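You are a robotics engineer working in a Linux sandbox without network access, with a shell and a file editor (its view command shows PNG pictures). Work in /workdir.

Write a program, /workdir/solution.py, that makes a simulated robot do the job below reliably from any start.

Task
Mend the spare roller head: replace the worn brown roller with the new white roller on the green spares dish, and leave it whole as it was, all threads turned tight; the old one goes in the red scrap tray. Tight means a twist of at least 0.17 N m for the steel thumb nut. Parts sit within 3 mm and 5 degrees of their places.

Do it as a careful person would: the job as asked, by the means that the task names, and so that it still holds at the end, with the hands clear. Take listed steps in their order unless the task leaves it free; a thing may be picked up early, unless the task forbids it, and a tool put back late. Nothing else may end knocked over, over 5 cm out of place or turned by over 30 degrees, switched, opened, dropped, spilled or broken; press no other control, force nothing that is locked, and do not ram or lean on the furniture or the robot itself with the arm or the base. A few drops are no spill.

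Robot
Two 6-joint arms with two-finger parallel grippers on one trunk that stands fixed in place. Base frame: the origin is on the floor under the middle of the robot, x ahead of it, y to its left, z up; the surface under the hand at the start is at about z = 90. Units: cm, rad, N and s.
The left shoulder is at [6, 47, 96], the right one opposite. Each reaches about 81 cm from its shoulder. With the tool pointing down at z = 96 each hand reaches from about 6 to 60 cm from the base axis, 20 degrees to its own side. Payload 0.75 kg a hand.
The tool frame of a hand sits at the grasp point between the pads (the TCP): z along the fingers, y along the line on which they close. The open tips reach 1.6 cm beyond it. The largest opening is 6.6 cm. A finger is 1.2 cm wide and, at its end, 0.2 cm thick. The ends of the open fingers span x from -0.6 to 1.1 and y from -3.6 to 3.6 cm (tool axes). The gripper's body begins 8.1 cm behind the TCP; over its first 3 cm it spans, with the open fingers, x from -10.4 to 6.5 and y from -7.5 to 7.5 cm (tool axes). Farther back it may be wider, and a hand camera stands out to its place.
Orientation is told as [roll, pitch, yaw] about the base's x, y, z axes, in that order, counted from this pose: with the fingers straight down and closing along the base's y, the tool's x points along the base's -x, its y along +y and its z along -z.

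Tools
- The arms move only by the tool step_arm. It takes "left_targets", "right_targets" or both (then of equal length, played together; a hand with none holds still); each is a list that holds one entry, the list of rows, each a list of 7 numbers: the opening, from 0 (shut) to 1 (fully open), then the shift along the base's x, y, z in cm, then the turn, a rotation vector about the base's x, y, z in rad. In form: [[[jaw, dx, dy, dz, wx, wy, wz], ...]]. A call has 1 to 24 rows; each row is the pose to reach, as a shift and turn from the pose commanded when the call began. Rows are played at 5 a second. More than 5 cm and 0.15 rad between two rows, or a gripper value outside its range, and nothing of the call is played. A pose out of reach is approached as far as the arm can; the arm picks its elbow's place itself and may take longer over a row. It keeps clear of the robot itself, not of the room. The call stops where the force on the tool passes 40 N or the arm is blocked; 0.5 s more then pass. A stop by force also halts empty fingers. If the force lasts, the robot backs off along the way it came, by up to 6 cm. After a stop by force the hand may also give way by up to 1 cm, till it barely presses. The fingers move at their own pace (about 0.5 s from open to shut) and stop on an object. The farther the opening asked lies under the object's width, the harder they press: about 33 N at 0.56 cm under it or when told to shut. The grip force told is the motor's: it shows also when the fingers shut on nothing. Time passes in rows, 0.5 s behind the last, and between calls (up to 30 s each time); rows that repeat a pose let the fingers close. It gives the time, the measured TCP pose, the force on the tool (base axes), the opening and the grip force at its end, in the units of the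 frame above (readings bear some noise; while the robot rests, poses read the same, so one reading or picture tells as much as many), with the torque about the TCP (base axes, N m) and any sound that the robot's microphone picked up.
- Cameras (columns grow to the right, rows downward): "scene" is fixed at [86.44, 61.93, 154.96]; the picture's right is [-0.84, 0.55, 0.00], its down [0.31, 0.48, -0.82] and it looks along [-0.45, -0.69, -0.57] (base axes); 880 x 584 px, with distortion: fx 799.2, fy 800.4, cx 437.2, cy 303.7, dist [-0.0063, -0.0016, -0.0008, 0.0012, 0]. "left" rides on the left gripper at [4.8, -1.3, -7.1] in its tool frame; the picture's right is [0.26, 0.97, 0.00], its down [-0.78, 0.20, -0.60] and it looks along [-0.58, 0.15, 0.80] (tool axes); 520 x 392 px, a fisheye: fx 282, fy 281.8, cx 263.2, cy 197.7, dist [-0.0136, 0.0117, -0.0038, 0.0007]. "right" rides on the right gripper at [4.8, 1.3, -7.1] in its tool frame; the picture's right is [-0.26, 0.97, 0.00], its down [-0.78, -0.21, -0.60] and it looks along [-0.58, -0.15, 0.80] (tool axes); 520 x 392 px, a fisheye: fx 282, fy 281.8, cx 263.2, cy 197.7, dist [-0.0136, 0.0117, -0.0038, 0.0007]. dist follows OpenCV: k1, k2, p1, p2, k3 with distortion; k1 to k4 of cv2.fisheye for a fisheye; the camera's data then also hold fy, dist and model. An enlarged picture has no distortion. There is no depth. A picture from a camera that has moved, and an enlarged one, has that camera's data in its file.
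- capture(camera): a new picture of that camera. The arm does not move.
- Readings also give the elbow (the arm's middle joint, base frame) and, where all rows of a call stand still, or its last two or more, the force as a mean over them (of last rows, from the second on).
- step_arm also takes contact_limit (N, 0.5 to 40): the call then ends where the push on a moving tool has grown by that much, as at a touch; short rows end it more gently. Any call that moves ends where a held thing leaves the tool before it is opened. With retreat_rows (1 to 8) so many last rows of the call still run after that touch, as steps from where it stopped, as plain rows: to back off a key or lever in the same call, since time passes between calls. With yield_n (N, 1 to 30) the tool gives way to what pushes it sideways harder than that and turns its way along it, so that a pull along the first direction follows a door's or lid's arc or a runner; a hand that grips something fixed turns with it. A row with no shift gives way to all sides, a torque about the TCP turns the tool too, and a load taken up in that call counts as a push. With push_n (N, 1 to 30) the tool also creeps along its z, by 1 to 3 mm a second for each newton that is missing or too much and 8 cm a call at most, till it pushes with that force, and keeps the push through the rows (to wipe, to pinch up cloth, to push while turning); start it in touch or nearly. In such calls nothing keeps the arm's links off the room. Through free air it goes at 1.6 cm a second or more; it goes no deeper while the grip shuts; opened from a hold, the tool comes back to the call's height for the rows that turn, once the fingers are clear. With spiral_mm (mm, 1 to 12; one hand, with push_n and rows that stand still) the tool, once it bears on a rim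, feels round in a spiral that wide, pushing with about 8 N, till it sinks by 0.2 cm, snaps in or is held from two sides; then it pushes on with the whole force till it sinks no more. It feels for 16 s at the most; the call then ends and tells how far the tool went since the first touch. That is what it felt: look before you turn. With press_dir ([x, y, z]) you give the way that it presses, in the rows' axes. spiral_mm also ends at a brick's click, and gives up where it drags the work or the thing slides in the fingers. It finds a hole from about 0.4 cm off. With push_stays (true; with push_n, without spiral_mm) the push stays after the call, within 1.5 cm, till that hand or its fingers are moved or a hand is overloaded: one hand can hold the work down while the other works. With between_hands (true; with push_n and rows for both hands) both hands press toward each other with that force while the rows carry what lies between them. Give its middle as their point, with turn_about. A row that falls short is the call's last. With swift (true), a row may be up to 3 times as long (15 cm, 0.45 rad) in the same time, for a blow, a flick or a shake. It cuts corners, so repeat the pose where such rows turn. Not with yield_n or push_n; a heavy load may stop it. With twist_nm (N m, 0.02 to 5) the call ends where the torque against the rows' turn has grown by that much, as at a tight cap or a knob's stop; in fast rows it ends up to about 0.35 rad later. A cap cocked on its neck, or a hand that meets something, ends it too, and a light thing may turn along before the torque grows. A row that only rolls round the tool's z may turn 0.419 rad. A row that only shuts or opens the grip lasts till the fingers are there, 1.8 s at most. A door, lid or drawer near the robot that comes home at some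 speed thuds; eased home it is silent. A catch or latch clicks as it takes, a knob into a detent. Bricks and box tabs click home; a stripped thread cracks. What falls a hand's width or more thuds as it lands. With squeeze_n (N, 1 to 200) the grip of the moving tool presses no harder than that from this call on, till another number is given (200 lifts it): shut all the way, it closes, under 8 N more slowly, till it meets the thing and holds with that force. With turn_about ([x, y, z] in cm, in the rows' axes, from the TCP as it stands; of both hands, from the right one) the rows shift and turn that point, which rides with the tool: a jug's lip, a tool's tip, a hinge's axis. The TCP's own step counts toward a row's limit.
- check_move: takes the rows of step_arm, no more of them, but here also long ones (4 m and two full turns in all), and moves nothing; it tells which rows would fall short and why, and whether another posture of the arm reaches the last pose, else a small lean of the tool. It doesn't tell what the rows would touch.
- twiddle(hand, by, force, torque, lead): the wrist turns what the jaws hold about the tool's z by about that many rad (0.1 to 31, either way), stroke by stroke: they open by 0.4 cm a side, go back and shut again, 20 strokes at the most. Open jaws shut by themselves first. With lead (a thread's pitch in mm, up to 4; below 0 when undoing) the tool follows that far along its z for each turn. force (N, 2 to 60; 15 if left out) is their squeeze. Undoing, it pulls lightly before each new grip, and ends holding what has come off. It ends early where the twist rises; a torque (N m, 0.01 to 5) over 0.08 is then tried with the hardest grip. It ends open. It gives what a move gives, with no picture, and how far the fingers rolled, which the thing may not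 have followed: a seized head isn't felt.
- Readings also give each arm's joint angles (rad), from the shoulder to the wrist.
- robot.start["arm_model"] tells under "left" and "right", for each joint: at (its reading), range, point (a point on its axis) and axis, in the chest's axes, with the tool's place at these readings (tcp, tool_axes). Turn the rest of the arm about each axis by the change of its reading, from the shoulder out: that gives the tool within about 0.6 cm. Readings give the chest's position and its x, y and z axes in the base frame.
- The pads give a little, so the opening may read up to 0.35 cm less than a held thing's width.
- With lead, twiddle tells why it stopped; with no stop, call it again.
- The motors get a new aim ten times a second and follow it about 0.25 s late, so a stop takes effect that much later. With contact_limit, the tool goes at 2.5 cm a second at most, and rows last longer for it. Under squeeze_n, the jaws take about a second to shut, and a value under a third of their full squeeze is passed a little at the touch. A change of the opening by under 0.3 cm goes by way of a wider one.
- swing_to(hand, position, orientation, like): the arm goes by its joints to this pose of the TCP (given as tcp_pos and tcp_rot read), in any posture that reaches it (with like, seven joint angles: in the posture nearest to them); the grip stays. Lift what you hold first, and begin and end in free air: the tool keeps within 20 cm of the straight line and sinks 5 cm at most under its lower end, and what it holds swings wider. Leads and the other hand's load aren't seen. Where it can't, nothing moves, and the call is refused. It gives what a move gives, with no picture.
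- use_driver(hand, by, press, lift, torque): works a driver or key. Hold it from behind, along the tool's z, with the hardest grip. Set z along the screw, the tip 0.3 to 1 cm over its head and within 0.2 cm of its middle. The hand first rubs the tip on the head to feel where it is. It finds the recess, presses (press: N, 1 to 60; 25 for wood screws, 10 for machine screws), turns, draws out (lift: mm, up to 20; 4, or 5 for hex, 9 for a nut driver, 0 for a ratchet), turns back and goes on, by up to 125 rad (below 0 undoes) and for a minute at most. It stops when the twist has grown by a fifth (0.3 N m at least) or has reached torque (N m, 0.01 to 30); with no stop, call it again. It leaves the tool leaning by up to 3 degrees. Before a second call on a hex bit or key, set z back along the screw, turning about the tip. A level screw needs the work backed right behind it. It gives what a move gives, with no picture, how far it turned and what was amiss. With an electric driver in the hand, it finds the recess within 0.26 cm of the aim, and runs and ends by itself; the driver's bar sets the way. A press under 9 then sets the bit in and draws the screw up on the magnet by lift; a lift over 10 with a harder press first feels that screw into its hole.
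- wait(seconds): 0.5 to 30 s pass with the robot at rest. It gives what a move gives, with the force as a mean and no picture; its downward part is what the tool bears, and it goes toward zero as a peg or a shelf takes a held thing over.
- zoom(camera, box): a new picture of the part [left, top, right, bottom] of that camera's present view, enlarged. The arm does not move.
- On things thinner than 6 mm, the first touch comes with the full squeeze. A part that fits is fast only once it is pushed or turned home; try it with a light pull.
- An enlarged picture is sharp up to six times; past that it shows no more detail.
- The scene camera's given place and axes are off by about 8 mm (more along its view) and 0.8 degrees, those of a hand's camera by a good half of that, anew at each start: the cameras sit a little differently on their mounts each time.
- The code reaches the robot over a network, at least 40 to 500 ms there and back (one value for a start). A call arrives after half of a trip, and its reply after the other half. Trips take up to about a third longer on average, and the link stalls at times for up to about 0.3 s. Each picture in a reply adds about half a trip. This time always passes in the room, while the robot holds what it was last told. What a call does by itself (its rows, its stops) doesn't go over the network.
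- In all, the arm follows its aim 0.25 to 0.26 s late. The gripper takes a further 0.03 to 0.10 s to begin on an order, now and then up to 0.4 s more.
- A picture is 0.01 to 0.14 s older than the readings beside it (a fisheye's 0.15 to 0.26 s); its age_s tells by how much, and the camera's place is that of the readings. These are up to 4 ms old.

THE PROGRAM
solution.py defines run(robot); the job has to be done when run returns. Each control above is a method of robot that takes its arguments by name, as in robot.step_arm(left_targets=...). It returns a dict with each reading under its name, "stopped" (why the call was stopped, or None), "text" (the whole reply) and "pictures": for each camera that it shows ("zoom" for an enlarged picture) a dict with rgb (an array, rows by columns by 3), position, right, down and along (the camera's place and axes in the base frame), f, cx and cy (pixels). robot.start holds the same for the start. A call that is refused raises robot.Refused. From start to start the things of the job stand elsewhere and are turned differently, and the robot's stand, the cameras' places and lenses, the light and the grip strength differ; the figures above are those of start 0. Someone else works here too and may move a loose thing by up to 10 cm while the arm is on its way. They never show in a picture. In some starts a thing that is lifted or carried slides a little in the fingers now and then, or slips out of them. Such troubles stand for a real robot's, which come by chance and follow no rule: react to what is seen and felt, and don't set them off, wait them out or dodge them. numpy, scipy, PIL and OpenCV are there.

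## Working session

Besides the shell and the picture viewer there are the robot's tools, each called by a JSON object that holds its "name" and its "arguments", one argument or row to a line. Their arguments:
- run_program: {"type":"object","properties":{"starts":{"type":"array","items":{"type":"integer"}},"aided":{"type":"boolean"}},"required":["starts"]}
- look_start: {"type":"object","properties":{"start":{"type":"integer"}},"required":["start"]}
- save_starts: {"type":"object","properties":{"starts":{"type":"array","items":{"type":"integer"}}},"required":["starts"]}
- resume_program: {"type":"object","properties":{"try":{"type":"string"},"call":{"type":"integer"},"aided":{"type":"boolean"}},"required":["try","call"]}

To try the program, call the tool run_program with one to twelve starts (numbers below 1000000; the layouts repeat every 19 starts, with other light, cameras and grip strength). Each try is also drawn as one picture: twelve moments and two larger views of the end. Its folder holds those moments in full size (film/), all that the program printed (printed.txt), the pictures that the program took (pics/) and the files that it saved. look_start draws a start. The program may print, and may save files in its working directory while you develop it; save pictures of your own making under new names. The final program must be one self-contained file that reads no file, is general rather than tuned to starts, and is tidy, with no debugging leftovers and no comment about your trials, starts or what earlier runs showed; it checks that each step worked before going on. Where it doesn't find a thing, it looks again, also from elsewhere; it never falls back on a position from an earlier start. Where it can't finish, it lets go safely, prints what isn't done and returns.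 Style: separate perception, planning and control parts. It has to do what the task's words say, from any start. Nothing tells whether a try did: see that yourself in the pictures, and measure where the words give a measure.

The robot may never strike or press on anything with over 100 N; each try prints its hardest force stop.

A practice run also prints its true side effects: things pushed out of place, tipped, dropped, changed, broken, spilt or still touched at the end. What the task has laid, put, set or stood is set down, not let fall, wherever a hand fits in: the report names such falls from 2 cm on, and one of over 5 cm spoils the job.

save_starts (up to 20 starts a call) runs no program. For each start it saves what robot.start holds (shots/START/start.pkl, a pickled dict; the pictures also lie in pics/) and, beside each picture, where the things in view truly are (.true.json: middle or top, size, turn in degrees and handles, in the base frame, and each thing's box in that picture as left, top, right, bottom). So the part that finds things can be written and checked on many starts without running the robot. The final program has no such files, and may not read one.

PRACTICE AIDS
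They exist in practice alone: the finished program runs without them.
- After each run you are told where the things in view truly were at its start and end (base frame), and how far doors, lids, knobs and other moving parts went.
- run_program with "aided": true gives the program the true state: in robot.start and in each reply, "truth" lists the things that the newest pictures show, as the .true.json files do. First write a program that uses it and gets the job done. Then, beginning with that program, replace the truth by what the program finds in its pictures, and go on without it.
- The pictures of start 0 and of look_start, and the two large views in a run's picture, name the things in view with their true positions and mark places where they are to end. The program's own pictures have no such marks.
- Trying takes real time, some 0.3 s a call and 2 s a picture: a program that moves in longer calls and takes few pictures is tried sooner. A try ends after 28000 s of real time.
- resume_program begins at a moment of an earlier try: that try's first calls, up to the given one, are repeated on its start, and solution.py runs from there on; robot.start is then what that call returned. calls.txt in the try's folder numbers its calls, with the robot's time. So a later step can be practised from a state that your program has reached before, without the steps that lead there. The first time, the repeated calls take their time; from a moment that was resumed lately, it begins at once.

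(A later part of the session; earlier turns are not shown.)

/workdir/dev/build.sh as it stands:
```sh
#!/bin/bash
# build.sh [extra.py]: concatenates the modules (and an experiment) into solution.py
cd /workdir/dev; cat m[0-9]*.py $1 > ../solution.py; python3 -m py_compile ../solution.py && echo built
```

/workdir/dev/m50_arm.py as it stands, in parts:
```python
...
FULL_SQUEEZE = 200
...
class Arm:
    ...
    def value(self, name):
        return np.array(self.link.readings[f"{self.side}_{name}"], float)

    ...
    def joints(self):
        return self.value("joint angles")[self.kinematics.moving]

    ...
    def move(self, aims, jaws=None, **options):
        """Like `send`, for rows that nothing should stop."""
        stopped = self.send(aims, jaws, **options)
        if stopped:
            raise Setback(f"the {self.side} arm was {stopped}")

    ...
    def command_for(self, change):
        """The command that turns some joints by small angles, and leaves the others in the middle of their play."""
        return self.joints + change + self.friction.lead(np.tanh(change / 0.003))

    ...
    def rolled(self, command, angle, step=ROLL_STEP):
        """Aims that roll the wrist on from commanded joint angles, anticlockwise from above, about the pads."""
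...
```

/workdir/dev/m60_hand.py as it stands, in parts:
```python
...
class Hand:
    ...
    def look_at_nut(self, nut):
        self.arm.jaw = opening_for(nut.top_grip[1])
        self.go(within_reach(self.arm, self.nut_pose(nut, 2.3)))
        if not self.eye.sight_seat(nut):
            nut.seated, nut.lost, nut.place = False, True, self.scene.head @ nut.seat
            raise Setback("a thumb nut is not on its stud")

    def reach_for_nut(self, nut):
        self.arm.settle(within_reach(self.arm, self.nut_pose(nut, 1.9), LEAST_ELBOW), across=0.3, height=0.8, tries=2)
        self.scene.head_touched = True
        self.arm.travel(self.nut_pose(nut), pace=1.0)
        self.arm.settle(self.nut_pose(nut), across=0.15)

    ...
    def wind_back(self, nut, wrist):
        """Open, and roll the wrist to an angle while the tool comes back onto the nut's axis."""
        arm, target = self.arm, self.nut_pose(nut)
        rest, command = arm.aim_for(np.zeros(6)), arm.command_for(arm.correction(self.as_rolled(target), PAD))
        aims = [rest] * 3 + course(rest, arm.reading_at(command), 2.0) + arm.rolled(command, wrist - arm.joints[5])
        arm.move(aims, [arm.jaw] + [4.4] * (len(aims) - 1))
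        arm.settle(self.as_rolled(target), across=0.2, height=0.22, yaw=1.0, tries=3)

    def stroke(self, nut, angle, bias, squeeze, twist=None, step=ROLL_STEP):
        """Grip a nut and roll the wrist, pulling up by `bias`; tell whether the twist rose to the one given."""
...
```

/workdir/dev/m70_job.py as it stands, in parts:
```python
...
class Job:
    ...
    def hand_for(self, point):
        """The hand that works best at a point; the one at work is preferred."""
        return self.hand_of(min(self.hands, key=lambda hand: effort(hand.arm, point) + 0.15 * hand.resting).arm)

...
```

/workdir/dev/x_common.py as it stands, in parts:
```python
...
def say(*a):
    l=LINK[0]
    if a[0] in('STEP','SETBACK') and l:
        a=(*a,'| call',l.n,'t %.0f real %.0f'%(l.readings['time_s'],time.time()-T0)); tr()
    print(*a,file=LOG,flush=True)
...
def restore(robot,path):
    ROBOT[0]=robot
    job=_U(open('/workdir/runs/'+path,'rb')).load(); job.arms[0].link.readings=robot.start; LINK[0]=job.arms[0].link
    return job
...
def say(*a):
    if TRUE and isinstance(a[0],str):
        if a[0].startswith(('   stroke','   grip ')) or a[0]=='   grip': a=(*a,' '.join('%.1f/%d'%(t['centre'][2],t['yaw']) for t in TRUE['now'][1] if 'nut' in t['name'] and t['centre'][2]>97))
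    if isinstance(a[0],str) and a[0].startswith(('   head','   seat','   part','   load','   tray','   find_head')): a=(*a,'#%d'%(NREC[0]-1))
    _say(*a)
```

{"name": "run_program", "arguments": {
  "starts": [31,32,33,34,35,36,37,38,39,40,41,42]
}}

```text
start 31: the program ran to its end; ended at 870 s after 433 calls; force stops 0; side effects: none; picture: runs/033_start31/film.png
truly, at the start (base frame, cm): white roller middle [39.0, 33.5, 91.1], turned 112.0 degrees; black rotor plate middle [43.0, 20.0, 96.8], turned -90.0 degrees; clear head cover middle [43.0, 20.0, 97.0], turned -90.0 degrees; steel thumb nut middle [43.0, 25.2, 98.2], turned -90.0 degrees; steel thumb nut middle [43.0, 14.8, 98.2], turned -90.0 degrees; worn brown roller middle [40.9, 20.0, 94.7], turned -90.0 degrees; red scrap tray top [44.8, -3.7, 90.4], turned -106.0 degrees; spare roller head middle [43.0, 20.0, 94.2], turned -90.0 degrees; pump plug middle [55.7, -27.7, 107.0], turned -90.0 degrees; green spares dish middle [46.8, 7.3, 90.4], turned -63.0 degrees
truly, at the end (base frame, cm): white roller middle [40.9, 20.0, 94.7], turned 129.0 degrees; white roller middle [44.1, 18.2, 94.7], turned -90.0 degrees; black rotor plate middle [43.0, 20.0, 96.8], turned -90.0 degrees; clear head cover middle [43.0, 20.1, 97.0], turned -89.0 degrees; steel thumb nut middle [43.0, 25.2, 98.2], turned -31.0 degrees; steel thumb nut middle [43.0, 14.8, 98.2], turned -75.0 degrees; worn brown roller middle [44.5, -4.0, 91.5], turned -120.0 degrees; red scrap tray top [44.8, -3.7, 90.4], turned -106.0 degrees; pump plug middle [55.7, -27.7, 107.0], turned -90.0 degrees; spare roller head middle [43.0, 20.0, 94.2], turned -90.0 degrees; green spares dish middle [46.8, 7.3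, 90.4], turned -63.0 degrees; red scrap tray middle [44.8, -3.7, 91.2], turned -106.0 degrees
truly, parts that move: white tube clamp turns from 0 (shut) to 60 (open) degrees: -0 at the start, -0 to -0 on the way, -0 at the end; right reagent cupboard door turns from 0 (shut) to 108 (open) degrees: 0 at the start, 0 to 0 on the way, 0 at the end

start 32: the program ran to its end; ended at 792 s after 412 calls; force stops 0; side effects: none; picture: runs/033_start32/film.png
truly, at the start (base frame, cm): white roller middle [35.1, -0.3, 91.1], turned -5.0 degrees; white roller middle [39.1, 8.2, 94.7], turned -90.0 degrees; white roller middle [39.1, 11.8, 94.7], turned -90.0 degrees; black rotor plate middle [38.0, 10.0, 96.8], turned -90.0 degrees; clear head cover middle [38.0, 10.0, 97.0], turned -90.0 degrees; steel thumb nut middle [38.0, 15.2, 98.2], turned -90.0 degrees; steel thumb nut middle [38.0, 4.8, 98.2], turned -90.0 degrees; worn brown roller middle [35.9, 10.0, 94.7], turned -90.0 degrees; red scrap tray top [43.3, -12.4, 90.4], turned -75.0 degrees; green spares dish middle [33.3, -7.0, 90.4], turned -89.0 degrees; spare roller head middle [38.0, 10.0, 94.2], turned -90.0 degrees; red scrap tray middle [43.3, -12.4, 91.2], turned -75.0 degrees; pump plug middle [50.7, -37.7, 107.0], turned -90.0 degrees; laptop memory module middle [63.6, 4.3, 90.5], turned 72.0 degrees; memory module middle [65.1, 6.0, 90.2], turned -99.0 degrees
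truly, at the end (base frame, cm): white roller middle [35.8, 10.0, 94.7], turned -35.0 degrees; white roller middle [38.9, 8.2, 94.7], turned -91.0 degrees; white roller middle [39.0, 11.8, 94.7], turned -91.0 degrees; black rotor plate middle [37.9, 10.0, 96.8], turned -91.0 degrees; clear head cover middle [37.9, 10.0, 97.0], turned -91.0 degrees; steel thumb nut middle [38.0, 15.2, 98.2], turned -83.0 degrees; steel thumb nut middle [37.8, 4.8, 98.2], turned -65.0 degrees; worn brown roller middle [44.2, -12.4, 91.5], turned -119.0 degrees; red scrap tray top [43.3, -12.4, 90.4], turned -75.0 degrees; pump plug middle [50.7, -37.7, 107.0], turned -90.0 degrees; spare roller head middle [37.9, 10.0, 94.2], turned -91.0 degrees; red scrap tray middle [43.3, -12.4, 91.2], turned -75.0 degrees; green spares dish middle [33.3, -7.0, 90.4], turned -89.0 degrees

start 33: the program ran to its end; ended at 830 s after 440 calls; force stops 0; side effects: none; picture: runs/033_start33/film.png
truly, at the start (base frame, cm): white roller middle [39.1, 1.8, 91.1], turned -67.0 degrees; black rotor plate middle [43.0, 15.0, 96.8], turned -90.0 degrees; clear head cover middle [43.0, 15.0, 97.0], turned -90.0 degrees; steel thumb nut middle [43.0, 20.2, 98.2], turned -90.0 degrees; steel thumb nut middle [43.0, 9.8, 98.2], turned -90.0 degrees; worn brown roller middle [40.9, 15.0, 94.7], turned -90.0 degrees; red scrap tray top [40.6, -10.5, 90.4], turned -95.0 degrees; spare roller head middle [43.0, 15.0, 94.2], turned -90.0 degrees; pump plug middle [55.7, -32.7, 107.0], turned -90.0 degrees; green spares dish middle [47.3, 0.1, 90.4], turned -85.0 degrees; red scrap tray middle [40.6, -10.5, 91.2], turned -95.0 degrees
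truly, at the end (base frame, cm): white roller middle [40.9, 14.9, 94.7], turned -37.0 degrees; white roller middle [44.0, 13.2, 94.7], turned -90.0 degrees; black rotor plate middle [43.0, 15.0, 96.8], turned -89.0 degrees; clear head cover middle [42.9, 15.0, 97.0], turned -89.0 degrees; steel thumb nut middle [42.9, 20.2, 98.2], turned -74.0 degrees; steel thumb nut middle [43.0, 9.8, 98.2], turned -97.0 degrees; worn brown roller middle [40.0, -10.7, 91.5], turned 168.0 degrees; red scrap tray top [40.6, -10.5, 90.4], turned -95.0 degrees; pump plug middle [55.7, -32.7, 107.0], turned -90.0 degrees; spare roller head middle [43.0, 15.0, 94.2], turned -90.0 degrees; red scrap tray middle [40.6, -10.5, 91.2], turned -95.0 degrees

start 34: the program ran to its end; ended at 760 s after 370 calls; force stops 0; side effects: none; picture: runs/033_start34/film.png
truly, at the start (base frame, cm): white roller middle [47.3, 8.2, 91.1], turned 112.0 degrees; white roller middle [34.1, 13.2, 94.7], turned -90.0 degrees; white roller middle [34.1, 16.8, 94.7], turned -90.0 degrees; black rotor plate middle [33.0, 15.0, 96.8], turned -90.0 degrees; clear head cover middle [33.0, 15.0, 97.0], turned -90.0 degrees; steel thumb nut middle [33.0, 20.2, 98.2], turned -90.0 degrees; steel thumb nut middle [33.0, 9.8, 98.2], turned -90.0 degrees; worn brown roller middle [30.9, 15.0, 94.7], turned -90.0 degrees; red scrap tray top [42.8, -1.3, 90.4], turned -66.0 degrees; spare roller head middle [33.0, 15.0, 94.2], turned -90.0 degrees; green spares dish middle [32.5, -2.0, 90.4], turned -99.0 degrees; red scrap tray middle [42.8, -1.3, 91.2], turned -66.0 degrees; pump plug middle [45.7, -32.7, 107.0], turned -90.0 degrees; laptop memory module middle [58.6, 9.3, 90.5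], turned 72.0 degrees; memory module middle [60.1, 11.0, 90.2], turned -99.0 degrees; memory module middle [63.3, 13.7, 90.1], turned -99.0 degrees
truly, at the end (base frame, cm): white roller middle [30.9, 15.0, 94.7], turned 141.0 degrees; white roller middle [34.0, 13.2, 94.7], turned -90.0 degrees; white roller middle [34.1, 16.8, 94.7], turned -90.0 degrees; black rotor plate middle [33.0, 14.9, 96.8], turned -90.0 degrees; clear head cover middle [33.1, 14.9, 97.0], turned -90.0 degrees; steel thumb nut middle [33.0, 20.2, 98.2], turned -69.0 degrees; steel thumb nut middle [33.0, 9.8, 98.2], turned -85.0 degrees; worn brown roller middle [42.6, -1.3, 91.5], turned -151.0 degrees; red scrap tray top [42.8, -1.3, 90.4], turned -66.0 degrees; pump plug middle [45.7, -32.7, 107.0], turned -90.0 degrees; spare roller head middle [33.0, 15.0, 94.2], turned -90.0 degrees; green spares dish middle [32.5, -2.0, 90.4], turned -99.0 degrees; red scrap tray middle [42.8, -1.3, 91.2], turned -66.0 degrees; memory module middle [63.8, 39.1, 93.3], turned -116.0 degrees; memory module middle [62.9, 42.2, 91.9], turned -116.0 degrees; memory module middle [63.5, 41.0, 91.9], turned -116.0 degrees

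start 35: the program ran to its end; ended at 819 s after 420 calls; force stops 0; side effects: none; picture: runs/033_start35/film.png
truly, at the start (base frame, cm): white roller middle [38.5, -16.6, 91.1], turned 98.0 degrees; white roller middle [39.1, 3.2, 94.7], turned -90.0 degrees; white roller middle [39.1, 6.8, 94.7], turned -90.0 degrees; black rotor plate middle [38.0, 5.0, 96.8], turned -90.0 degrees; clear head cover middle [38.0, 5.0, 97.0], turned -90.0 degrees; steel thumb nut middle [38.0, 10.2, 98.2], turned -90.0 degrees; steel thumb nut middle [38.0, -0.2, 98.2], turned -90.0 degrees; worn brown roller middle [35.9, 5.0, 94.7], turned -90.0 degrees; red scrap tray top [46.1, -20.0, 90.4], turned -101.0 degrees; green spares dish middle [32.8, -7.0, 90.4], turned -84.0 degrees; spare roller head middle [38.0, 5.0, 94.2], turned -90.0 degrees; red scrap tray middle [46.1, -20.0, 91.2], turned -101.0 degrees; pump plug middle [50.7, -42.7, 107.0], turned -90.0 degrees; laptop memory module middle [63.6, -0.7, 90.5], turned 72.0 degrees
truly, at the end (base frame, cm): white roller middle [35.8, 5.1, 94.7], turned 85.0 degrees; white roller middle [38.9, 3.2, 94.7], turned -91.0 degrees; white roller middle [39.0, 6.8, 94.7], turned -91.0 degrees; black rotor plate middle [37.9, 5.0, 96.8], turned -91.0 degrees; clear head cover middle [37.8, 4.9, 97.0], turned -91.0 degrees; steel thumb nut middle [38.0, 10.2, 98.2], turned -83.0 degrees; steel thumb nut middle [37.8, -0.2, 98.2], turned 32.0 degrees; worn brown roller middle [45.6, -19.6, 91.5], turned -132.0 degrees; red scrap tray top [46.2, -19.9, 90.4], turned -101.0 degrees; pump plug middle [50.7, -42.7, 107.0], turned -90.0 degrees; red scrap tray middle [46.2, -19.9, 91.2], turned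 -101.0 degrees; green spares dish middle [32.8, -7.0, 90.4], turned -84.0 degrees; spare roller head middle [37.9, 5.0, 94.2], turned -91.0 degrees

start 36: the program ran to its end; ended at 746 s after 383 calls; force stops 0; side effects: none; picture: runs/033_start36/film.png
truly, at the start (base frame, cm): white roller middle [51.8, 19.2, 91.1], turned 137.0 degrees; white roller middle [39.1, 18.2, 94.7], turned -90.0 degrees; white roller middle [39.1, 21.8, 94.7], turned -90.0 degrees; black rotor plate middle [38.0, 20.0, 96.8], turned -90.0 degrees; clear head cover middle [38.0, 20.0, 97.0], turned -90.0 degrees; steel thumb nut middle [38.0, 25.2, 98.2], turned -90.0 degrees; steel thumb nut middle [38.0, 14.8, 98.2], turned -90.0 degrees; worn brown roller middle [35.9, 20.0, 94.7], turned -90.0 degrees; red scrap tray top [44.9, -3.5, 90.4], turned -58.0 degrees; spare roller head middle [38.0, 20.0, 94.2], turned -90.0 degrees; pump plug middle [50.7, -27.7, 107.0], turned -90.0 degrees; green spares dish middle [33.8, 7.1, 90.4], turned -91.0 degrees; red scrap tray middle [44.9, -3.5, 91.2], turned -58.0 degrees; laptop memory module middle [63.6, 14.3, 90.5], turned 72.0 degrees; memory module middle [65.1, 16.0, 90.2], turned -99.0 degrees; flow cell middle [71.8, 32.2, 94.3], turned -112.0 degrees
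truly, at the end (base frame, cm): white roller middle [35.9, 20.0, 94.7], turned 136.0 degrees; white roller middle [39.0, 18.2, 94.7], turned -90.0 degrees; white roller middle [39.0, 21.8, 94.7], turned -90.0 degrees; black rotor plate middle [38.0, 19.9, 96.8], turned -90.0 degrees; clear head cover middle [38.1, 19.9, 97.0], turned -90.0 degrees; steel thumb nut middle [38.0, 25.2, 98.2], turned -89.0 degrees; steel thumb nut middle [38.0, 14.8, 98.2], turned -49.0 degrees; worn brown roller middle [45.2, -3.4, 91.5], turned -135.0 degrees; red scrap tray top [44.9, -3.5, 90.4], turned -58.0 degrees; pump plug middle [50.7, -27.7, 107.0], turned -90.0 degrees; spare roller head middle [38.0, 20.0, 94.2], turned -90.0 degrees; green spares dish middle [33.8, 7.1, 90.4], turned -91.0 degrees; red scrap tray middle [44.9, -3.5, 91.2], turned -58.0 degrees

start 37: the program ran to its end; ended at 983 s after 529 calls; force stops 0; side effects: none; picture: runs/033_start37/film.png
truly, at the start (base frame, cm): white roller middle [35.5, 20.4, 91.1], turned 62.0 degrees; black rotor plate middle [43.0, 20.0, 96.8], turned -90.0 degrees; clear head cover middle [43.0, 20.0, 97.0], turned -90.0 degrees; steel thumb nut middle [43.0, 25.2, 98.2], turned -90.0 degrees; steel thumb nut middle [43.0, 14.8, 98.2], turned -90.0 degrees; worn brown roller middle [40.9, 20.0, 94.7], turned -90.0 degrees; red scrap tray top [41.9, -4.8, 90.4], turned -96.0 degrees; spare roller head middle [43.0, 20.0, 94.2], turned -90.0 degrees; pump plug middle [55.7, -27.7, 107.0], turned -90.0 degrees; green spares dish middle [40.1, 5.2, 90.4], turned -94.0 degrees; red scrap tray middle [41.9, -4.8, 91.2], turned -96.0 degrees; laptop memory module middle [68.6, 14.3,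 90.5], turned 72.0 degrees; memory module middle [70.1, 16.0, 90.2], turned -99.0 degrees
truly, at the end (base frame, cm): white roller middle [40.8, 20.1, 94.7], turned 79.0 degrees; white roller middle [43.9, 18.3, 94.7], turned -90.0 degrees; black rotor plate middle [42.9, 20.1, 96.8], turned -91.0 degrees; clear head cover middle [42.9, 20.1, 97.0], turned -90.0 degrees; steel thumb nut middle [42.9, 25.3, 98.2], turned -76.0 degrees; steel thumb nut middle [42.9, 14.9, 98.2], turned -84.0 degrees; worn brown roller middle [42.4, -4.8, 91.5], turned -151.0 degrees; red scrap tray top [41.9, -4.9, 90.4], turned -96.0 degrees; pump plug middle [55.7, -27.7, 107.0], turned -90.0 degrees; spare roller head middle [42.9, 20.1, 94.2], turned -90.0 degrees; green spares dish middle [40.1, 5.2, 90.4], turned -94.0 degrees; red scrap tray middle [41.9, -4.9, 91.2], turned -96.0 degrees
truly, parts that move: right reagent cupboard door turns from 0 (shut) to 108 (open) degrees: 0 at the start, 0 to 0 on the way, 0 at the end

start 38: the program ran to its end; ended at 777 s after 382 calls; force stops 0; side effects: none; picture: runs/033_start38/film.png
truly, at the start (base frame, cm): white roller middle [39.2, 1.2, 91.1], turned -51.0 degrees; white roller middle [39.1, 13.2, 94.7], turned -90.0 degrees; white roller middle [39.1, 16.8, 94.7], turned -90.0 degrees; black rotor plate middle [38.0, 15.0, 96.8], turned -90.0 degrees; clear head cover middle [38.0, 15.0, 97.0], turned -90.0 degrees; steel thumb nut middle [38.0, 20.2, 98.2], turned -90.0 degrees; steel thumb nut middle [38.0, 9.8, 98.2], turned -90.0 degrees; worn brown roller middle [35.9, 15.0, 94.7], turned -90.0 degrees; red scrap tray top [34.8, -7.7, 90.4], turned -96.0 degrees; red scrap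 tray middle [34.8, -7.7, 91.2], turned -96.0 degrees; spare roller head middle [38.0, 15.0, 94.2], turned -90.0 degrees; green spares dish middle [32.5, 2.8, 90.4], turned -85.0 degrees; pump plug middle [50.7, -32.7, 107.0], turned -90.0 degrees; laptop memory module middle [63.6, 9.3, 90.5], turned 72.0 degrees; memory module middle [65.1, 11.0, 90.2], turned -99.0 degrees
truly, at the end (base frame, cm): white roller middle [35.9, 15.1, 94.7], turned 7.0 degrees; white roller middle [39.0, 13.2, 94.7], turned -90.0 degrees; white roller middle [39.1, 16.8, 94.7], turned -90.0 degrees; black rotor plate middle [38.0, 15.0, 96.8], turned -91.0 degrees; clear head cover middle [38.1, 15.0, 97.0], turned -90.0 degrees; steel thumb nut middle [38.0, 20.2, 98.2], turned -75.0 degrees; steel thumb nut middle [38.0, 9.8, 98.2], turned -51.0 degrees; worn brown roller middle [34.7, -8.2, 91.5], turned -147.0 degrees; red scrap tray top [34.8, -7.7, 90.4], turned -96.0 degrees; pump plug middle [50.7, -32.7, 107.0], turned -90.0 degrees; spare roller head middle [38.0, 15.0, 94.2], turned -90.0 degrees; red scrap tray middle [34.8, -7.7, 91.2], turned -96.0 degrees; green spares dish middle [32.5, 2.8, 90.4], turned -85.0 degrees

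start 39: the program ran to its end; ended at 737 s after 376 calls; force stops 0; side effects: none; picture: runs/033_start39/film.png
truly, at the start (base frame, cm): white roller middle [42.8, 0.3, 91.1], turned 45.0 degrees; white roller middle [34.1, 13.2, 94.7], turned -90.0 degrees; white roller middle [34.1, 16.8, 94.7], turned -90.0 degrees; black rotor plate middle [33.0, 15.0, 96.8], turned -90.0 degrees; clear head cover middle [33.0, 15.0, 97.0], turned -90.0 degrees; steel thumb nut middle [33.0, 20.2, 98.2], turned -90.0 degrees; steel thumb nut middle [33.0, 9.8, 98.2], turned -90.0 degrees; worn brown roller middle [30.9, 15.0, 94.7], turned -90.0 degrees; red scrap tray top [35.2, -10.1, 90.4], turned -76.0 degrees; spare roller head middle [33.0, 15.0, 94.2], turned -90.0 degrees; pump plug middle [45.7, -32.7, 107.0], turned -90.0 degrees; green spares dish middle [31.1, 2.1, 90.4], turned -116.0 degrees; red scrap tray middle [35.2, -10.1, 91.2], turned -76.0 degrees; laptop memory module middle [58.6, 9.3, 90.5], turned 72.0 degrees; memory module middle [60.1, 11.0, 90.2], turned -99.0 degrees; memory module middle [63.3, 13.7, 90.1], turned -99.0 degrees
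truly, at the end (base frame, cm): white roller middle [31.0, 15.0, 94.7], turned 59.0 degrees; white roller middle [34.1, 13.2, 94.7], turned -90.0 degrees; white roller middle [34.1, 16.8, 94.7], turned -90.0 degrees; black rotor plate middle [33.0, 15.0, 96.8], turned -91.0 degrees; clear head cover middle [33.1, 14.9, 97.0], turned -90.0 degrees; steel thumb nut middle [33.0, 20.2, 98.2], turned -76.0 degrees; steel thumb nut middle [33.0, 9.8, 98.2], turned -76.0 degrees; worn brown roller middle [35.6, -10.0, 91.5], turned -151.0 degrees; red scrap tray top [35.2, -10.1, 90.4], turned -76.0 degrees; pump plug middle [45.7, -32.7, 107.0], turned -90.0 degrees; spare roller head middle [33.0, 15.0, 94.2], turned -90.0 degrees; red scrap tray middle [35.2, -10.1, 91.2], turned -76.0 degrees; green spares dish middle [31.1, 2.1, 90.4], turned -116.0 degrees; memory module middle [63.8, 39.1, 93.3], turned -116.0 degrees; memory module middle [62.9, 42.2, 91.9], turned -116.0 degrees; memory module middle [63.5, 41.0, 91.9], turned -116.0 degrees

start 40: the program ran to its end; ended at 798 s after 406 calls; force stops 0; side effects: none; picture: runs/033_start40/film.png
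truly, at the start (base frame, cm): white roller middle [36.3, 2.5, 91.1], turned -154.0 degrees; white roller middle [34.1, 13.2, 94.7], turned -90.0 degrees; white roller middle [34.1, 16.8, 94.7], turned -90.0 degrees; black rotor plate middle [33.0, 15.0, 96.8], turned -90.0 degrees; clear head cover middle [33.0, 15.0, 97.0], turned -90.0 degrees; steel thumb nut middle [33.0, 20.2, 98.2], turned -90.0 degrees; steel thumb nut middle [33.0, 9.8, 98.2], turned -90.0 degrees; worn brown roller middle [30.9, 15.0, 94.7], turned -90.0 degrees; red scrap tray top [42.6, -8.2, 90.4], turned -70.0 degrees; spare roller head middle [33.0, 15.0, 94.2], turned -90.0 degrees; green spares dish middle [29.5, 2.5, 90.4], turned -90.0 degrees; red scrap tray middle [42.6, -8.2, 91.2], turned -70.0 degrees; pump plug middle [45.7, -32.7, 107.0], turned -90.0 degrees; laptop memory module middle [58.6, 9.3, 90.5], turned 72.0 degrees; memory module middle [60.1, 11.0, 90.2], turned -99.0 degrees; memory module middle [63.3, 13.6, 90.1], turned -99.0 degrees
truly, at the end (base frame, cm): white roller middle [31.0, 15.0, 94.7], turned -111.0 degrees; white roller middle [34.1, 13.2, 94.7], turned -90.0 degrees; white roller middle [34.1, 16.8, 94.7], turned -90.0 degrees; black rotor plate middle [33.1, 14.9, 96.8], turned -89.0 degrees; clear head cover middle [33.1, 14.9, 97.0], turned -89.0 degrees; steel thumb nut middle [33.1, 20.2, 98.2], turned -74.0 degrees; steel thumb nut middle [33.1, 9.8, 98.2], turned -84.0 degrees; worn brown roller middle [42.3, -9.2, 91.5], turned 157.0 degrees; red scrap tray top [42.6, -8.2, 90.4], turned -70.0 degrees; pump plug middle [45.7, -32.7, 107.0], turned -90.0 degrees; spare roller head middle [33.1, 15.0, 94.2], turned -90.0 degrees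; red scrap tray middle [42.6, -8.2, 91.2], turned -70.0 degrees; green spares dish middle [29.5, 2.5, 90.4], turned -90.0 degrees; memory module middle [63.8, 39.0, 93.3], turned -116.0 degrees; memory module middle [62.9, 42.1, 91.9], turned -116.0 degrees

start 41: the program ran to its end; ended at 1069 s after 450 calls; force stops 0; side effects: none; picture: runs/033_start41/film.png
truly, at the start (base frame, cm): white roller middle [41.4, -0.9, 91.1], turned 18.0 degrees; white roller middle [44.1, 8.2, 94.7], turned -90.0 degrees; white roller middle [44.1, 11.8, 94.7], turned -90.0 degrees; black rotor plate middle [43.0, 10.0, 96.8], turned -90.0 degrees; clear head cover middle [43.0, 10.0, 97.0], turned -90.0 degrees; steel thumb nut middle [43.0, 15.2, 98.2], turned -90.0 degrees; steel thumb nut middle [43.0, 4.8, 98.2], turned -90.0 degrees; red scrap tray top [50.6, -6.7, 90.4], turned -119.0 degrees; green spares dish middle [39.1, -8.5, 90.4], turned -91.0 degrees; spare roller head middle [43.0, 10.0, 94.2], turned -90.0 degrees; red scrap tray middle [50.6, -6.7, 91.2], turned -119.0 degrees; pump plug middle [55.7, -37.7, 107.0], turned -90.0 degrees
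truly, at the end (base frame, cm): white roller middle [41.4, -0.9, 91.1], turned 18.0 degrees; white roller middle [44.0, 8.3, 94.7], turned -89.0 degrees; white roller middle [44.0, 11.9, 94.7], turned -89.0 degrees; black rotor plate middle [43.0, 10.1, 96.8], turned -89.0 degrees; clear head cover middle [43.0, 10.1, 97.1], turned -89.0 degrees; steel thumb nut middle [43.7, 24.2, 90.8], turned -56.0 degrees; steel thumb nut middle [45.4, 4.7, 98.6], turned -85.0 degrees; red scrap tray top [50.6, -6.7, 90.4], turned -119.0 degrees; pump plug middle [55.7, -37.7, 107.0], turned -90.0 degrees; spare roller head middle [42.9, 10.1, 94.2], turned -89.0 degrees; green spares dish middle [39.1, -8.5, 90.4], turned -91.0 degrees; red scrap tray middle [50.6, -6.7, 91.2], turned -119.0 degrees
truly, parts that move: right reagent cupboard door turns from 0 (shut) to 108 (open) degrees: 0 at the start, 0 to 0 on the way, 0 at the end
gave up 2 the thumb nut is not where it was

start 42: the program ran to its end; ended at 818 s after 409 calls; force stops 0; side effects: none; picture: runs/033_start42/film.png
truly, at the start (base frame, cm): white roller middle [49.3, 10.4, 91.1], turned 84.0 degrees; white roller middle [39.1, 3.2, 94.7], turned -90.0 degrees; white roller middle [39.1, 6.8, 94.7], turned -90.0 degrees; black rotor plate middle [38.0, 5.0, 96.8], turned -90.0 degrees; clear head cover middle [38.0, 5.0, 97.0], turned -90.0 degrees; steel thumb nut middle [38.0, 10.2, 98.2], turned -90.0 degrees; steel thumb nut middle [38.0, -0.2, 98.2], turned -90.0 degrees; worn brown roller middle [35.9, 5.0, 94.7], turned -90.0 degrees; red scrap tray top [37.4, -17.9, 90.4], turned -90.0 degrees; green spares dish middle [37.0, -7.7, 90.4], turned -101.0 degrees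; red scrap tray middle [37.4, -17.9, 91.2], turned -90.0 degrees; spare roller head middle [38.0, 5.0, 94.2], turned -90.0 degrees; pump plug middle [50.7, -42.7, 107.0], turned -90.0 degrees; laptop memory module middle [63.6, -0.7, 90.5], turned 72.0 degrees; memory module middle [65.1, 1.0, 90.2], turned -99.0 degrees
truly, at the end (base frame, cm): white roller middle [35.9, 4.9, 94.7], turned 142.0 degrees; white roller middle [39.1, 3.2, 94.7], turned -89.0 degrees; white roller middle [39.1, 6.8, 94.7], turned -90.0 degrees; black rotor plate middle [38.1, 4.9, 96.8], turned -89.0 degrees; clear head cover middle [38.1, 4.9, 97.0], turned -90.0 degrees; steel thumb nut middle [38.0, 10.2, 98.2], turned -79.0 degrees; steel thumb nut middle [38.1, -0.2, 98.2], turned 8.0 degrees; worn brown roller middle [37.6, -17.3, 91.5], turned -118.0 degrees; red scrap tray top [37.4, -17.9, 90.4], turned -90.0 degrees; pump plug middle [50.7, -42.7, 107.0], turned -90.0 degrees; red scrap tray middle [37.4, -17.9, 91.2], turned -90.0 degrees; green spares dish middle [37.0, -7.7, 90.4], turned -101.0 degrees; spare roller head middle [38.1, 5.0, 94.2], turned -90.0 degrees
```

```bash
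cd /workdir/runs
for s in 31 32 33 34 35 36 37 38 39 40 42; do echo "$s: twists $(grep -h '   twist' 033_start$s/log.txt | awk '{printf "%s ",$2}') | $(grep -h 'SETBACK' 033_start$s/log.txt | cut -c9-70 | sed 's/|.*//' | tr '\n' ';')"; done; grep -v "^      s\|^      fit" 033_start41/log.txt | sed -n '/STEP 2/,$p' | grep -v "low route\|head sup\|   grip \|   stroke" | awk '!/^   part/ || $5>0.5' | cut -c1-170 | head -60
```

```text
31: twists 0.329 0.420  | the left arm was stopped in row 10 (left hand): the held thing;the rotor plate is not where it was ;
32: twists 0.230 0.272 0.371  | 
33: twists 0.312 0.370  | 
34: twists 0.450 0.380  | 
35: twists 0.420 0.520  | 
36: twists 0.431 0.320  | 
37: twists 0.239 0.118 0.221 0.253 0.230 0.160 0.200 0.199 0.230 0.191 0.179 0.241 0.200 0.200 0.211 0.201 0.200 0.220 0.210 0.210 0.240 0.290  | the new roller is not where it was ;a thumb nut does not get tight ;a thumb nut does not get tight ;a thumb nut does not get tight ;a thumb nut does not get tight ;
38: twists 0.470 0.369  | 
39: twists 0.311 0.439  | 
40: twists 0.431 0.370  | 
42: twists 0.425 0.461  | 
STEP 2 take the thumb nut off | call 81 t 172 real 484
   seat thumb nut sup 0.61 196 [-0.04   0.032  0.041 -0.002 -0.002 -0.   ] [197.5 198.5 208. ] #16
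   lifted [ 0.1   -0.081  1.124] of 1.20 [ 0.9 -1.6 -0.7] 0.0
   load thumb nut sup 0.25 70 [ 0.557  0.111  0.188 -0.013 -0.059  0.016] 0.0 #17
SETBACK the thumb nut does not sit well in the fingers | call 123 t 277 real 684
   spot cost 1.19 [50.8 21.6 90. ]
   release cost 0.15 roll -0.01 tilt 0.00
   vivid 54 0
   load thumb nut sup 0.16 16 [ 0.613 -0.936  0.423 -0.348 -0.271 -0.019] 0.0 #18
   went 0.78
   went 0.13
   down [ 0.092 -0.13  -0.651  0.005  0.006 -0.001]
SETBACK the thumb nut did not stay where it was put | call 132 t 289 real 700
   part thumb nut sup 0.51 288 tilt 1.57 [32.734 51.    91.082] [-1.869 -0.169  0.077  0.003  3.14  -0.011] [158. 157. 156.] #24
   part thumb nut sup 0.52 271 tilt 1.56 [32.735 42.013 91.322] [-1.224 -0.33   0.13   0.011  3.133 -0.014] [163.5 162.  159. ] #25
   part thumb nut sup 0.57 265 tilt 1.58 [32.964 36.178 90.975] [ 0.052  0.196 -0.043  3.129 -0.006  0.03 ] [156.  147.5 129. ] #27
   part thumb nut sup 0.57 259 tilt 1.59 [32.954 34.498 90.941] [ 0.04   0.306 -0.059 -3.097 -0.041 -0.037] [149. 140. 122.] #28
   part thumb nut sup 0.57 263 tilt 1.59 [32.972 32.395 90.815] [ 0.049 -0.09  -0.143 -3.139 -0.006 -0.036] [155. 147. 128.] #29
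   part thumb nut sup 0.60 195 tilt 1.57 [ 30.193 -15.085  91.205] [-0.141  0.334 -0.036 -2.303 -0.684  0.003] [70. 69. 68.] #41
mount right 0.9510778911156402 [ 0.043  0.498  0.368 -0.01  -0.001  0.004]
   part thumb nut sup 0.56 274 tilt 1.58 [ 34.021 -17.497  91.057] [ 0.008 -0.082 -0.239  3.071 -0.064  0.009] [143. 134. 117.] #48
   part thumb nut sup 0.56 275 tilt 1.58 [ 34.055 -16.201  91.067] [-0.002 -0.253 -0.236  3.067 -0.07   0.007] [160. 151. 132.] #49
SETBACK the thumb nut is nowhere to be seen | call 212 t 468 real 1101
   part thumb nut sup 0.60 203 tilt 1.52 [50.814  4.517 92.847] [-2.438  1.246  1.424 -2.61   0.454  0.331] [93. 91. 87.] #63
   part thumb nut sup 0.60 206 tilt 1.52 [51.213  4.647 92.562] [-1.948  1.21   1.242 -2.608  0.348  0.306] [88. 86. 83.] #66
   part thumb nut sup 0.51 267 tilt 1.75 [33.499 26.636 91.932] [-0.105 -0.672  1.04   2.955 -0.133  0.271] [156. 147. 129.] #70
   part thumb nut sup 0.59 271 tilt 1.36 [32.832 22.627 92.26 ] [-2.204 -0.305  1.026  0.196  2.877 -0.528] [172. 164. 143.] #71
   grasp thumb nut left roll 0.73 lean 0.71 crowd 0.00 strain 0.82
SETBACK the thumb nut is not where it was | call 235 t 521 real 1223
   part thumb nut sup 0.53 271 tilt 1.70 [32.465 52.35  92.816] [ 1.944 -1.901  1.72  -0.     3.011  0.023] [170. 161. 142.] #75
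   part thumb nut sup 0.55 270 tilt 1.70 [32.459 50.826 92.658] [-0.239 -1.425  1.691 -3.126  0.025 -0.215] [177. 167. 146.] #76
   part thumb nut sup 0.57 268 tilt 1.58 [32.926 36.172 90.996] [ 0.054  0.229 -0.035  3.141  0.001  0.025] [171. 161. 142.] #83
   part thumb nut sup 0.58 264 tilt 1.59 [32.922 34.999 90.955] [ 0.045  0.778 -0.036 -3.115 -0.038 -0.031] [163. 154. 134.] #84
   part thumb nut sup 0.58 264 tilt 1.59 [32.928 32.452 90.87 ] [ 0.03  -0.149 -0.085 -3.12  -0.018 -0.031] [155.5 147.  128.5] #85
   part thumb nut sup 0.53 268 tilt 1.58 [32.693 59.239 91.01 ] [-0.152  0.084 -0.304 -3.137  0.007  0.016] [164. 157. 158.] #93
   part thumb nut sup 0.60 126 tilt 1.52 [47.487 -9.047 91.386] [ 1.195  1.187  0.051 -0.886 -1.662 -0.057] [144.  47.  45.] #95
   part thumb nut sup 0.71 147 tilt 1.39 [ 30.636 -15.782  91.542] [-2.065 -0.059  0.199 -0.068  2.96  -0.087] [76. 75. 73.] #96
   part thumb nut sup 0.53 249 tilt 1.24 [31.338 51.367 93.223] [-2.67   0.542  0.198 -0.034  2.932  0.16 ] [162.5 154.  137. ] #106
   grasp thumb nut left roll -0.17 lean 0.25 crowd 0.00 strain 0.28
   gripped thumb nut 0.03 22.5
SETBACK the fingers missed the thumb nut | call 290 t 662 real 1569
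   part thumb nut sup 0.53 264 tilt 1.59 [32.718 59.222 91.012] [-0.156 -0.008 -0.295 -3.141  0.015  0.022] [167. 158. 160.] #111
   part thumb nut sup 0.53 276 tilt 1.58 [32.739 51.137 90.973] [-1.916 -0.889 -0.018  0.014 -3.134  0.005] [166. 158. 154.] #117
   part thumb nut sup 0.53 276 tilt 1.58 [32.748 50.816 90.76 ] [-0.264  0.482 -0.177  3.137 -0.009 -0.024] [161. 154. 149.] #119
   part thumb nut sup 0.58 265 tilt 1.59 [32.957 35.019 90.945] [ 0.035  0.867 -0.055 -3.13  -0.024 -0.031] [178.5 170.  149. ] #122
   part thumb nut sup 0.57 268 tilt 1.58 [32.95  36.103 90.974] [ 0.034  0.268 -0.07   3.135  0.012  0.029] [180. 171. 150.] #123
   part thumb nut sup 0.51 261 tilt 1.58 [32.875 26.018 91.313] [ 1.53  -0.393  0.185  0.023  3.137 -0.03 ] [138. 130. 110.] #124
   part thumb nut sup 0.74 145 tilt 1.39 [ 30.607 -16.932  91.223] [-1.783 -0.671 -0.134 -0.543  2.92  -0.153] [67. 66. 65.] #128
   part thumb nut sup 0.55 271 tilt 1.55 [ 33.853 -21.187  90.579] [ 1.159  0.763 -0.648 -0.081 -3.114  0.137] [151.5 142.5 124. ] #133
   part thumb nut sup 0.51 249 tilt 1.77 [ 32.97  -21.027  90.951] [-0.897  0.167  0.546 -0.094 -0.216  0.002] [110.  101.5  86.5] #139
   grasp thumb nut right roll -0.80 lean 0.78 crowd 0.00 strain 2.03
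SETBACK the thumb nut is not where it was | call 343 t 796 real 1919
   part thumb nut sup 0.55 269 tilt 1.58 [33.263 36.452 90.942] [ 0.313  0.521 -0.083  3.123 -0.005  0.023] [172. 163. 143.] #151
   part thumb nut sup 0.57 262 tilt 1.59 [33.265 34.612 90.92 ] [ 0.311  0.48  -0.057 -3.107 -0.032 -0.03 ] [162. 152. 133.] #152
   part thumb nut sup 0.52 261 tilt 1.58 [33.229 26.037 91.247] [ 1.879 -0.469  0.109  0.027  3.132 -0.011] [142. 134. 114.] #153
   part thumb nut sup 0.54 277 tilt 1.58 [32.793 50.981 90.879] [-1.863 -0.967 -0.109  0.014 -3.135  0.003] [160.5 158.  155. ] #156
   part thumb nut sup 0.55 280 tilt 1.58 [ 33.33  -16.447  90.826] [-0.335 -0.595 -0.499  3.062 -0.102 -0.01 ] [153. 152. 145.] #169
   part thumb nut sup 0.52 248 tilt 1.26 [32.288 26.62  92.048] [-2.503  0.585  0.548 -0.024  2.838  0.177] [163. 154. 133.] #174
   grasp thumb nut left roll 0.64 lean 0.28 crowd 0.00 strain 0.38
   grasp thumb nut left roll 0.63 lean 0.30 crowd 0.00 strain 0.39
```

```bash
cd /workdir; cd runs; grep -v "^      s\|^      fit" 033_start41/log.txt | sed -n '/STEP 2/,/SETBACK/p' | grep "grip \|stroke" | tail -8 | cut -c1-170
```

```text
   grip [0.018 0.015 0.212] 2.43 [ 0.18  0.02 -0.1 ]
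   stroke 5.57 [0.043 0.003 0.345] 2.41 [1.4 0.9 1.2] [ 0.12  0.03 -0.06] None
   grip [ 0.036 -0.001  0.018] 2.43 [ 0.09  0.03 -0.04]
   stroke 5.57 [0.049 0.01  0.197] 2.42 [-0.1  1.1  0. ] [-0.01 -0.03 -0.05] None
   grip [ 0.005 -0.006  0.126] 2.42 [ 0.23 -0.05 -0.01]
   stroke 5.57 [0.066 0.077 0.122] 2.39 [ 3.7 -3.3  6. ] [ 0.18  0.08 -0.05] None
   grip [ 0.163 -0.03   0.151] 2.44 [-0.06 -0.04  0.07]
   stroke 5.57 [0.324 0.165 0.296] 2.43 [ 3.8 -3.   5.8] [ 0.09  0.09 -0.02] None
```

```bash
cd /workdir/runs; grep -v "^      s\|^      fit" 033_start37/log.txt | sed -n '/STEP 9/,$p' | grep "grip \|stroke\|twist\|STEP\|SETBACK\|seat" | sed 's/stopped in row.*//' | cut -c1-130 | sed -n '8,62p'; grep -h "gripped" 033_start*/log.txt | awk '{print $NF}' | tr '\n' ' ' | cut -c1-600
```

```text
   stroke -5.59 [ 0.009 -0.023  0.079] 2.41 [-4.2  2.9  0.4] [-0.14  0.02  0.08] None
   grip [ 0.009 -0.027  0.08 ] 2.33 [-0.07 -0.02  0.07]
   stroke -5.60 [-0.029 -0.033  0.004] 2.33 [-2.   1.3 -2.6] [0.01 0.05 0.08] None
   grip [ 0.007 -0.042  0.047] 2.42 [-0.03 -0.06  0.05]
   stroke -5.60 [-0.016 -0.038 -0.029] 2.42 [-2.9  1.7 -0.1] [-0.02 -0.06  0.07] None
   grip [-0.028  0.035  0.253] 2.44 [0.07 0.01 0.06]
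   stroke -5.59 [-0.062 -0.024  0.18 ] 2.44 [-1.3  0.1 -0.3] [-0.03 -0.05  0.01] None
   grip [ 0.029 -0.012 -0.07 ] 2.34 [0.09 0.1  0.  ]
   stroke -3.49 [-0.01  -0.058 -0.085] 2.34 [ 0.1 -0.9  0.2] [-0.02 -0.12  0.07] None
   grip [ 0.007 -0.044 -0.069] 2.37 [0.09 0.25 0.05]
   stroke -3.50 [ 0.028 -0.077 -0.075] 2.37 [-0.2 -0.6  0.7] [ 0.1  -0.09  0.09] None
   grip [ 0.094  0.001 -0.04 ] 2.39 [0.13 0.24 0.03]
   stroke -0.31 [ 0.132 -0.004 -0.017] 2.37 [ 0.1 -0.5  2.1] [-0.08  0.09 -0.21] 
   seat thumb nut sup 0.60 194 [-0.029  0.001  0.029 -0.001 -0.001 -0.   ] [169. 177. 183.] #69
   grip [-0.042  0.003 -0.064] 2.39 [-0.08  0.21  0.03]
   stroke -0.38 [ 0.026 -0.02  -0.043] 2.37 [-1.6 -0.2  0.3] [ 0.   -0.09  0.24] None
   twist 0.239
   grip [ 0.039 -0.067  0.056] 2.39 [-0.01 -0.22  0.05]
   stroke -0.38 [-0.027  0.031  0.067] 2.39 [-3.   3.1 -0.1] [-0.08 -0.14  0.12] None
   twist 0.118
   grip [ 0.041 -0.058  0.117] 2.31 [-0.13 -0.02  0.01]
   stroke -0.38 [ 0.023 -0.042  0.138] 2.38 [ 1.9 -2.6  3.3] [0.16 0.01 0.22] None
   twist 0.221
   grip [-0.036  0.016  0.147] 2.3 [-0.16 -0.16 -0.15]
   stroke -0.37 [-0.04   0.09   0.177] 2.4 [-0.8 -1.3 -1.4] [ 0.19 -0.05  0.25] None
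   twist 0.253
STEP 10 screw the thumb nut on tight | call 344 t 670 real 1512
   grip [-0.095  0.033 -0.085] 2.38 [-0.09 -0.11 -0.11]
   stroke -2.79 [-0.069  0.003 -0.24 ] 2.38 [-1.   0.8 -0.2] [-0.04 -0.04  0.1 ] None
   seat thumb nut sup 0.58 193 [-0.034  0.003  0.572  0.001  0.001 -0.   ] [158. 165. 172.] #75
   grip [-0.011  0.002  0.126] 2.42 [-0.12 -0.05 -0.06]
   stroke -5.58 [-0.017 -0.011  0.09 ] 2.4 [-0.9  2.2 -0.5] [-0.1  -0.08  0.08] None
   grip [ 0.002 -0.001 -0.11 ] 2.42 [-0.09 -0.08 -0.02]
   stroke -5.59 [-0.042 -0.01  -0.168] 2.42 [-2.8  2.4 -0.6] [-0.16 -0.07  0.07] None
   grip [-0.017  0.007 -0.022] 2.39 [-0.1  -0.03 -0.05]
   stroke -5.58 [-0.013 -0.047 -0.09 ] 2.39 [ 1.  -0.1 -0.1] [-0.05  0.1   0.08] None
   grip [-0.026  0.029  0.051] 2.42 [0.11 0.09 0.01]
   stroke -5.59 [-0.028  0.002 -0.014] 2.42 [-2.2  1.1 -0.7] [-0.07 -0.01  0.04] None
   grip [ 0.018 -0.019  0.012] 2.43 [-0.11  0.04  0.02]
   stroke -5.59 [ 0.01  -0.006 -0.036] 2.43 [-1.1 -0.2  0.1] [-0.08 -0.01  0.06] None
   grip [-0.02  -0.037  0.09 ] 2.34 [-0.09 -0.06  0.03]
   stroke -3.50 [0.007 0.044 0.029] 2.34 [-0.4  0.8  0.2] [0.14 0.04 0.06] None
   grip [ 0.015  0.105 -0.014] 2.4 [ 0.02 -0.15  0.02]
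   stroke -3.49 [-0.087 -0.047 -0.045] 2.39 [-2.2 -0.2  0.3] [-0.26 -0.26  0.08] None
   grip [-0.07   0.002  0.025] 2.41 [ 0.01 -0.2   0.07]
   stroke -0.53 [-0.104  0.005  0.049] 2.32 [ 0.4 -0.2  0. ] [-0.04  0.07 -0.28] 
   seat thumb nut sup 0.61 193 [-0.017  0.018  0.005 -0.001 -0.002 -0.   ] [170. 178. 185.] #77
   grip [-0.08  -0.001 -0.087] 2.37 [ 0.13 -0.21  0.04]
   stroke -0.38 [-0.038  0.025 -0.086] 2.34 [0.5 0.3 0.2] [ 0.08 -0.07  0.23] None
   twist 0.230
   grip [-0.082  0.029 -0.038] 2.34 [ 0.12 -0.08  0.04]
   stroke -0.38 [-0.047  0.053 -0.036] 2.36 [-0.5  0.  -0.8] [ 0.07 -0.05  0.16] None
   twist 0.160
   grip [-0.071  0.037 -0.037] 2.31 [ 0.12 -0.13  0.05]
   stroke -0.38 [-0.059  0.05  -0.007] 2.37 [ 1.  -0.9  0.5] [ 0.08 -0.05  0.2 ] None
32.7 33.2 33.3 33.6 33.3 32.9 33.1 32.6 32.6 32.5 33.2 32.7 32.5 32.5 32.9 33.1 33.3 33.2 33.6 32.7 32.5 33.0 33.3 33.4 33.2 33.3 33.0 32.6 33.0 33.4 33.1 32.6 33.0 33.2 32.6 33.2 32.7 33.4 33.3 33.0 33.3 33.2 32.7 32.6 33.3 33.3 32.9 33.1 33.0 32.8 33.1 32.9 33.0 32.8 32.7 32.9 32.7 33.0 32.9 33.1 33.1 32.8 33.6 33.1 32.9 33.1 32.8 33.1 33.1 33.1 33.0 33.3 33.7 33.2 33.0 32.8 33.0 32.8 32.8 33.2 32.8 32.9 32.7 32.8 22.5 33.3 33.3 32.9 33.1 33.2 32.4 32.9 32.8 
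```

```bash
cd /workdir/dev; cat > x_t.py <<'EOF'
def run(robot):
    job=restore(robot,'033_start37/ck_10.pkl'); nut=job.scene.nuts[1]
    try:
        hand=job.hand_for((job.scene.head@nut.seat)[:3,3]); arm=hand.arm
        hand.look_at_nut(nut); nut.rise=0.0; hand.reach_for_nut(nut)
        for k in range(3):
            arm.move(arm.rolled(arm.command_for(np.zeros(6)),-0.39,0.1)); say('free',arm.value('torque'))
        hand.wind_back(nut,0.0)
        for tw in (0.14,0.17,0.17,0.2,0.2,0.23,0.23,0.26,0.26,0.3,0.3,0.35):
            hand.wind_back(nut,0.6)
            r=hand.stroke(nut,-1.2,0.0,FULL_SQUEEZE,tw,0.1); say('PROBE',tw,r,arm.joints[5]-0.6)
        hand.wind_back(nut,0.6)
        arm.move([arm.aim]*2,[0.0,0.0],squeeze_n=200)
        cmd=arm.command_for(np.zeros(6))
        for a in arm.rolled(cmd,-1.2,0.05):
            arm.move([a]); say('STEPWISE %.3f'%arm.joints[5],arm.opening,arm.value('torque')[2],arm.value('grasp_force'))
        hand.wind_back(nut,0.0)
    except BaseException: say(traceback.format_exc())
EOF
./build.sh "x_common.py x_t.py"; grep -h "gripped" ../runs/033_start37/log.txt | tr '\n' ' '; sed -n '343,346p' ../runs/033_start37/calls.txt | cut -c1-150
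```

```text
built
   gripped cover 5.29 32.9    gripped rotor plate 1.44 33.0    gripped worn roller 1.49 32.8    gripped new roller 1.4 32.7    gripped rotor plate 1.45 32.9    gripped cover 5.3 32.7    gripped thumb nut 2.37 33.0    gripped thumb nut 2.36 32.9 343 668.2 s step_arm
344 670.4 s step_arm
345 674.0 s step_arm
346 674.1 s zoom
```

{"name": "resume_program", "arguments": {
  "try": "033_start37",
  "call": 344
}}

```text
start 37: the program ran to its end; ended at 765 s after 72 calls; force stops 0; side effects: none; picture: runs/034_start37/film.png
truly, at the start (base frame, cm): white roller middle [35.5, 20.4, 91.1], turned 62.0 degrees; black rotor plate middle [43.0, 20.0, 96.8], turned -90.0 degrees; clear head cover middle [43.0, 20.0, 97.0], turned -90.0 degrees; steel thumb nut middle [43.0, 25.2, 98.2], turned -90.0 degrees; steel thumb nut middle [43.0, 14.8, 98.2], turned -90.0 degrees; worn brown roller middle [40.9, 20.0, 94.7], turned -90.0 degrees; red scrap tray top [41.9, -4.8, 90.4], turned -96.0 degrees; spare roller head middle [43.0, 20.0, 94.2], turned -90.0 degrees; pump plug middle [55.7, -27.7, 107.0], turned -90.0 degrees; green spares dish middle [40.1, 5.2, 90.4], turned -94.0 degrees; red scrap tray middle [41.9, -4.8, 91.2], turned -96.0 degrees; laptop memory module middle [68.6, 14.3, 90.5], turned 72.0 degrees; memory module middle [70.1, 16.0, 90.2], turned -99.0 degrees
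truly, at the end (base frame, cm): white roller middle [40.8, 20.0, 94.7], turned 79.0 degrees; white roller middle [43.9, 18.2, 94.7], turned -91.0 degrees; black rotor plate middle [42.9, 20.0, 96.8], turned -91.0 degrees; clear head cover middle [42.9, 20.0, 97.0], turned -91.0 degrees; steel thumb nut middle [43.3, 34.5, 90.8], turned -31.0 degrees; steel thumb nut middle [42.8, 14.8, 98.2], turned -88.0 degrees; worn brown roller middle [42.4, -4.8, 91.5], turned -151.0 degrees; red scrap tray top [41.9, -4.9, 90.4], turned -96.0 degrees; spare roller head middle [42.9, 20.0, 94.2], turned -91.0 degrees; green spares dish middle [40.1, 5.2, 90.4], turned -94.0 degrees; red scrap tray middle [41.9, -4.9, 91.2], turned -96.0 degrees; laptop memory module middle [68.6, 14.3, 90.5], turned 72.0 degrees; memory module middle [70.1, 16.0, 90.2], turned -99.0 degrees; pump plug middle [55.7, -27.7, 107.0], turned -90.0 degrees; memory module middle [73.3, 18.7, 90.1], turned -99.0 degrees; thin PTFE tubing middle [78.2, 27.3, 97.2]
truly, parts that move: right reagent cupboard door turns from 0 (shut) to 108 (open) degrees: 0 at the start, 0 to 0 on the way, 0 at the end
```

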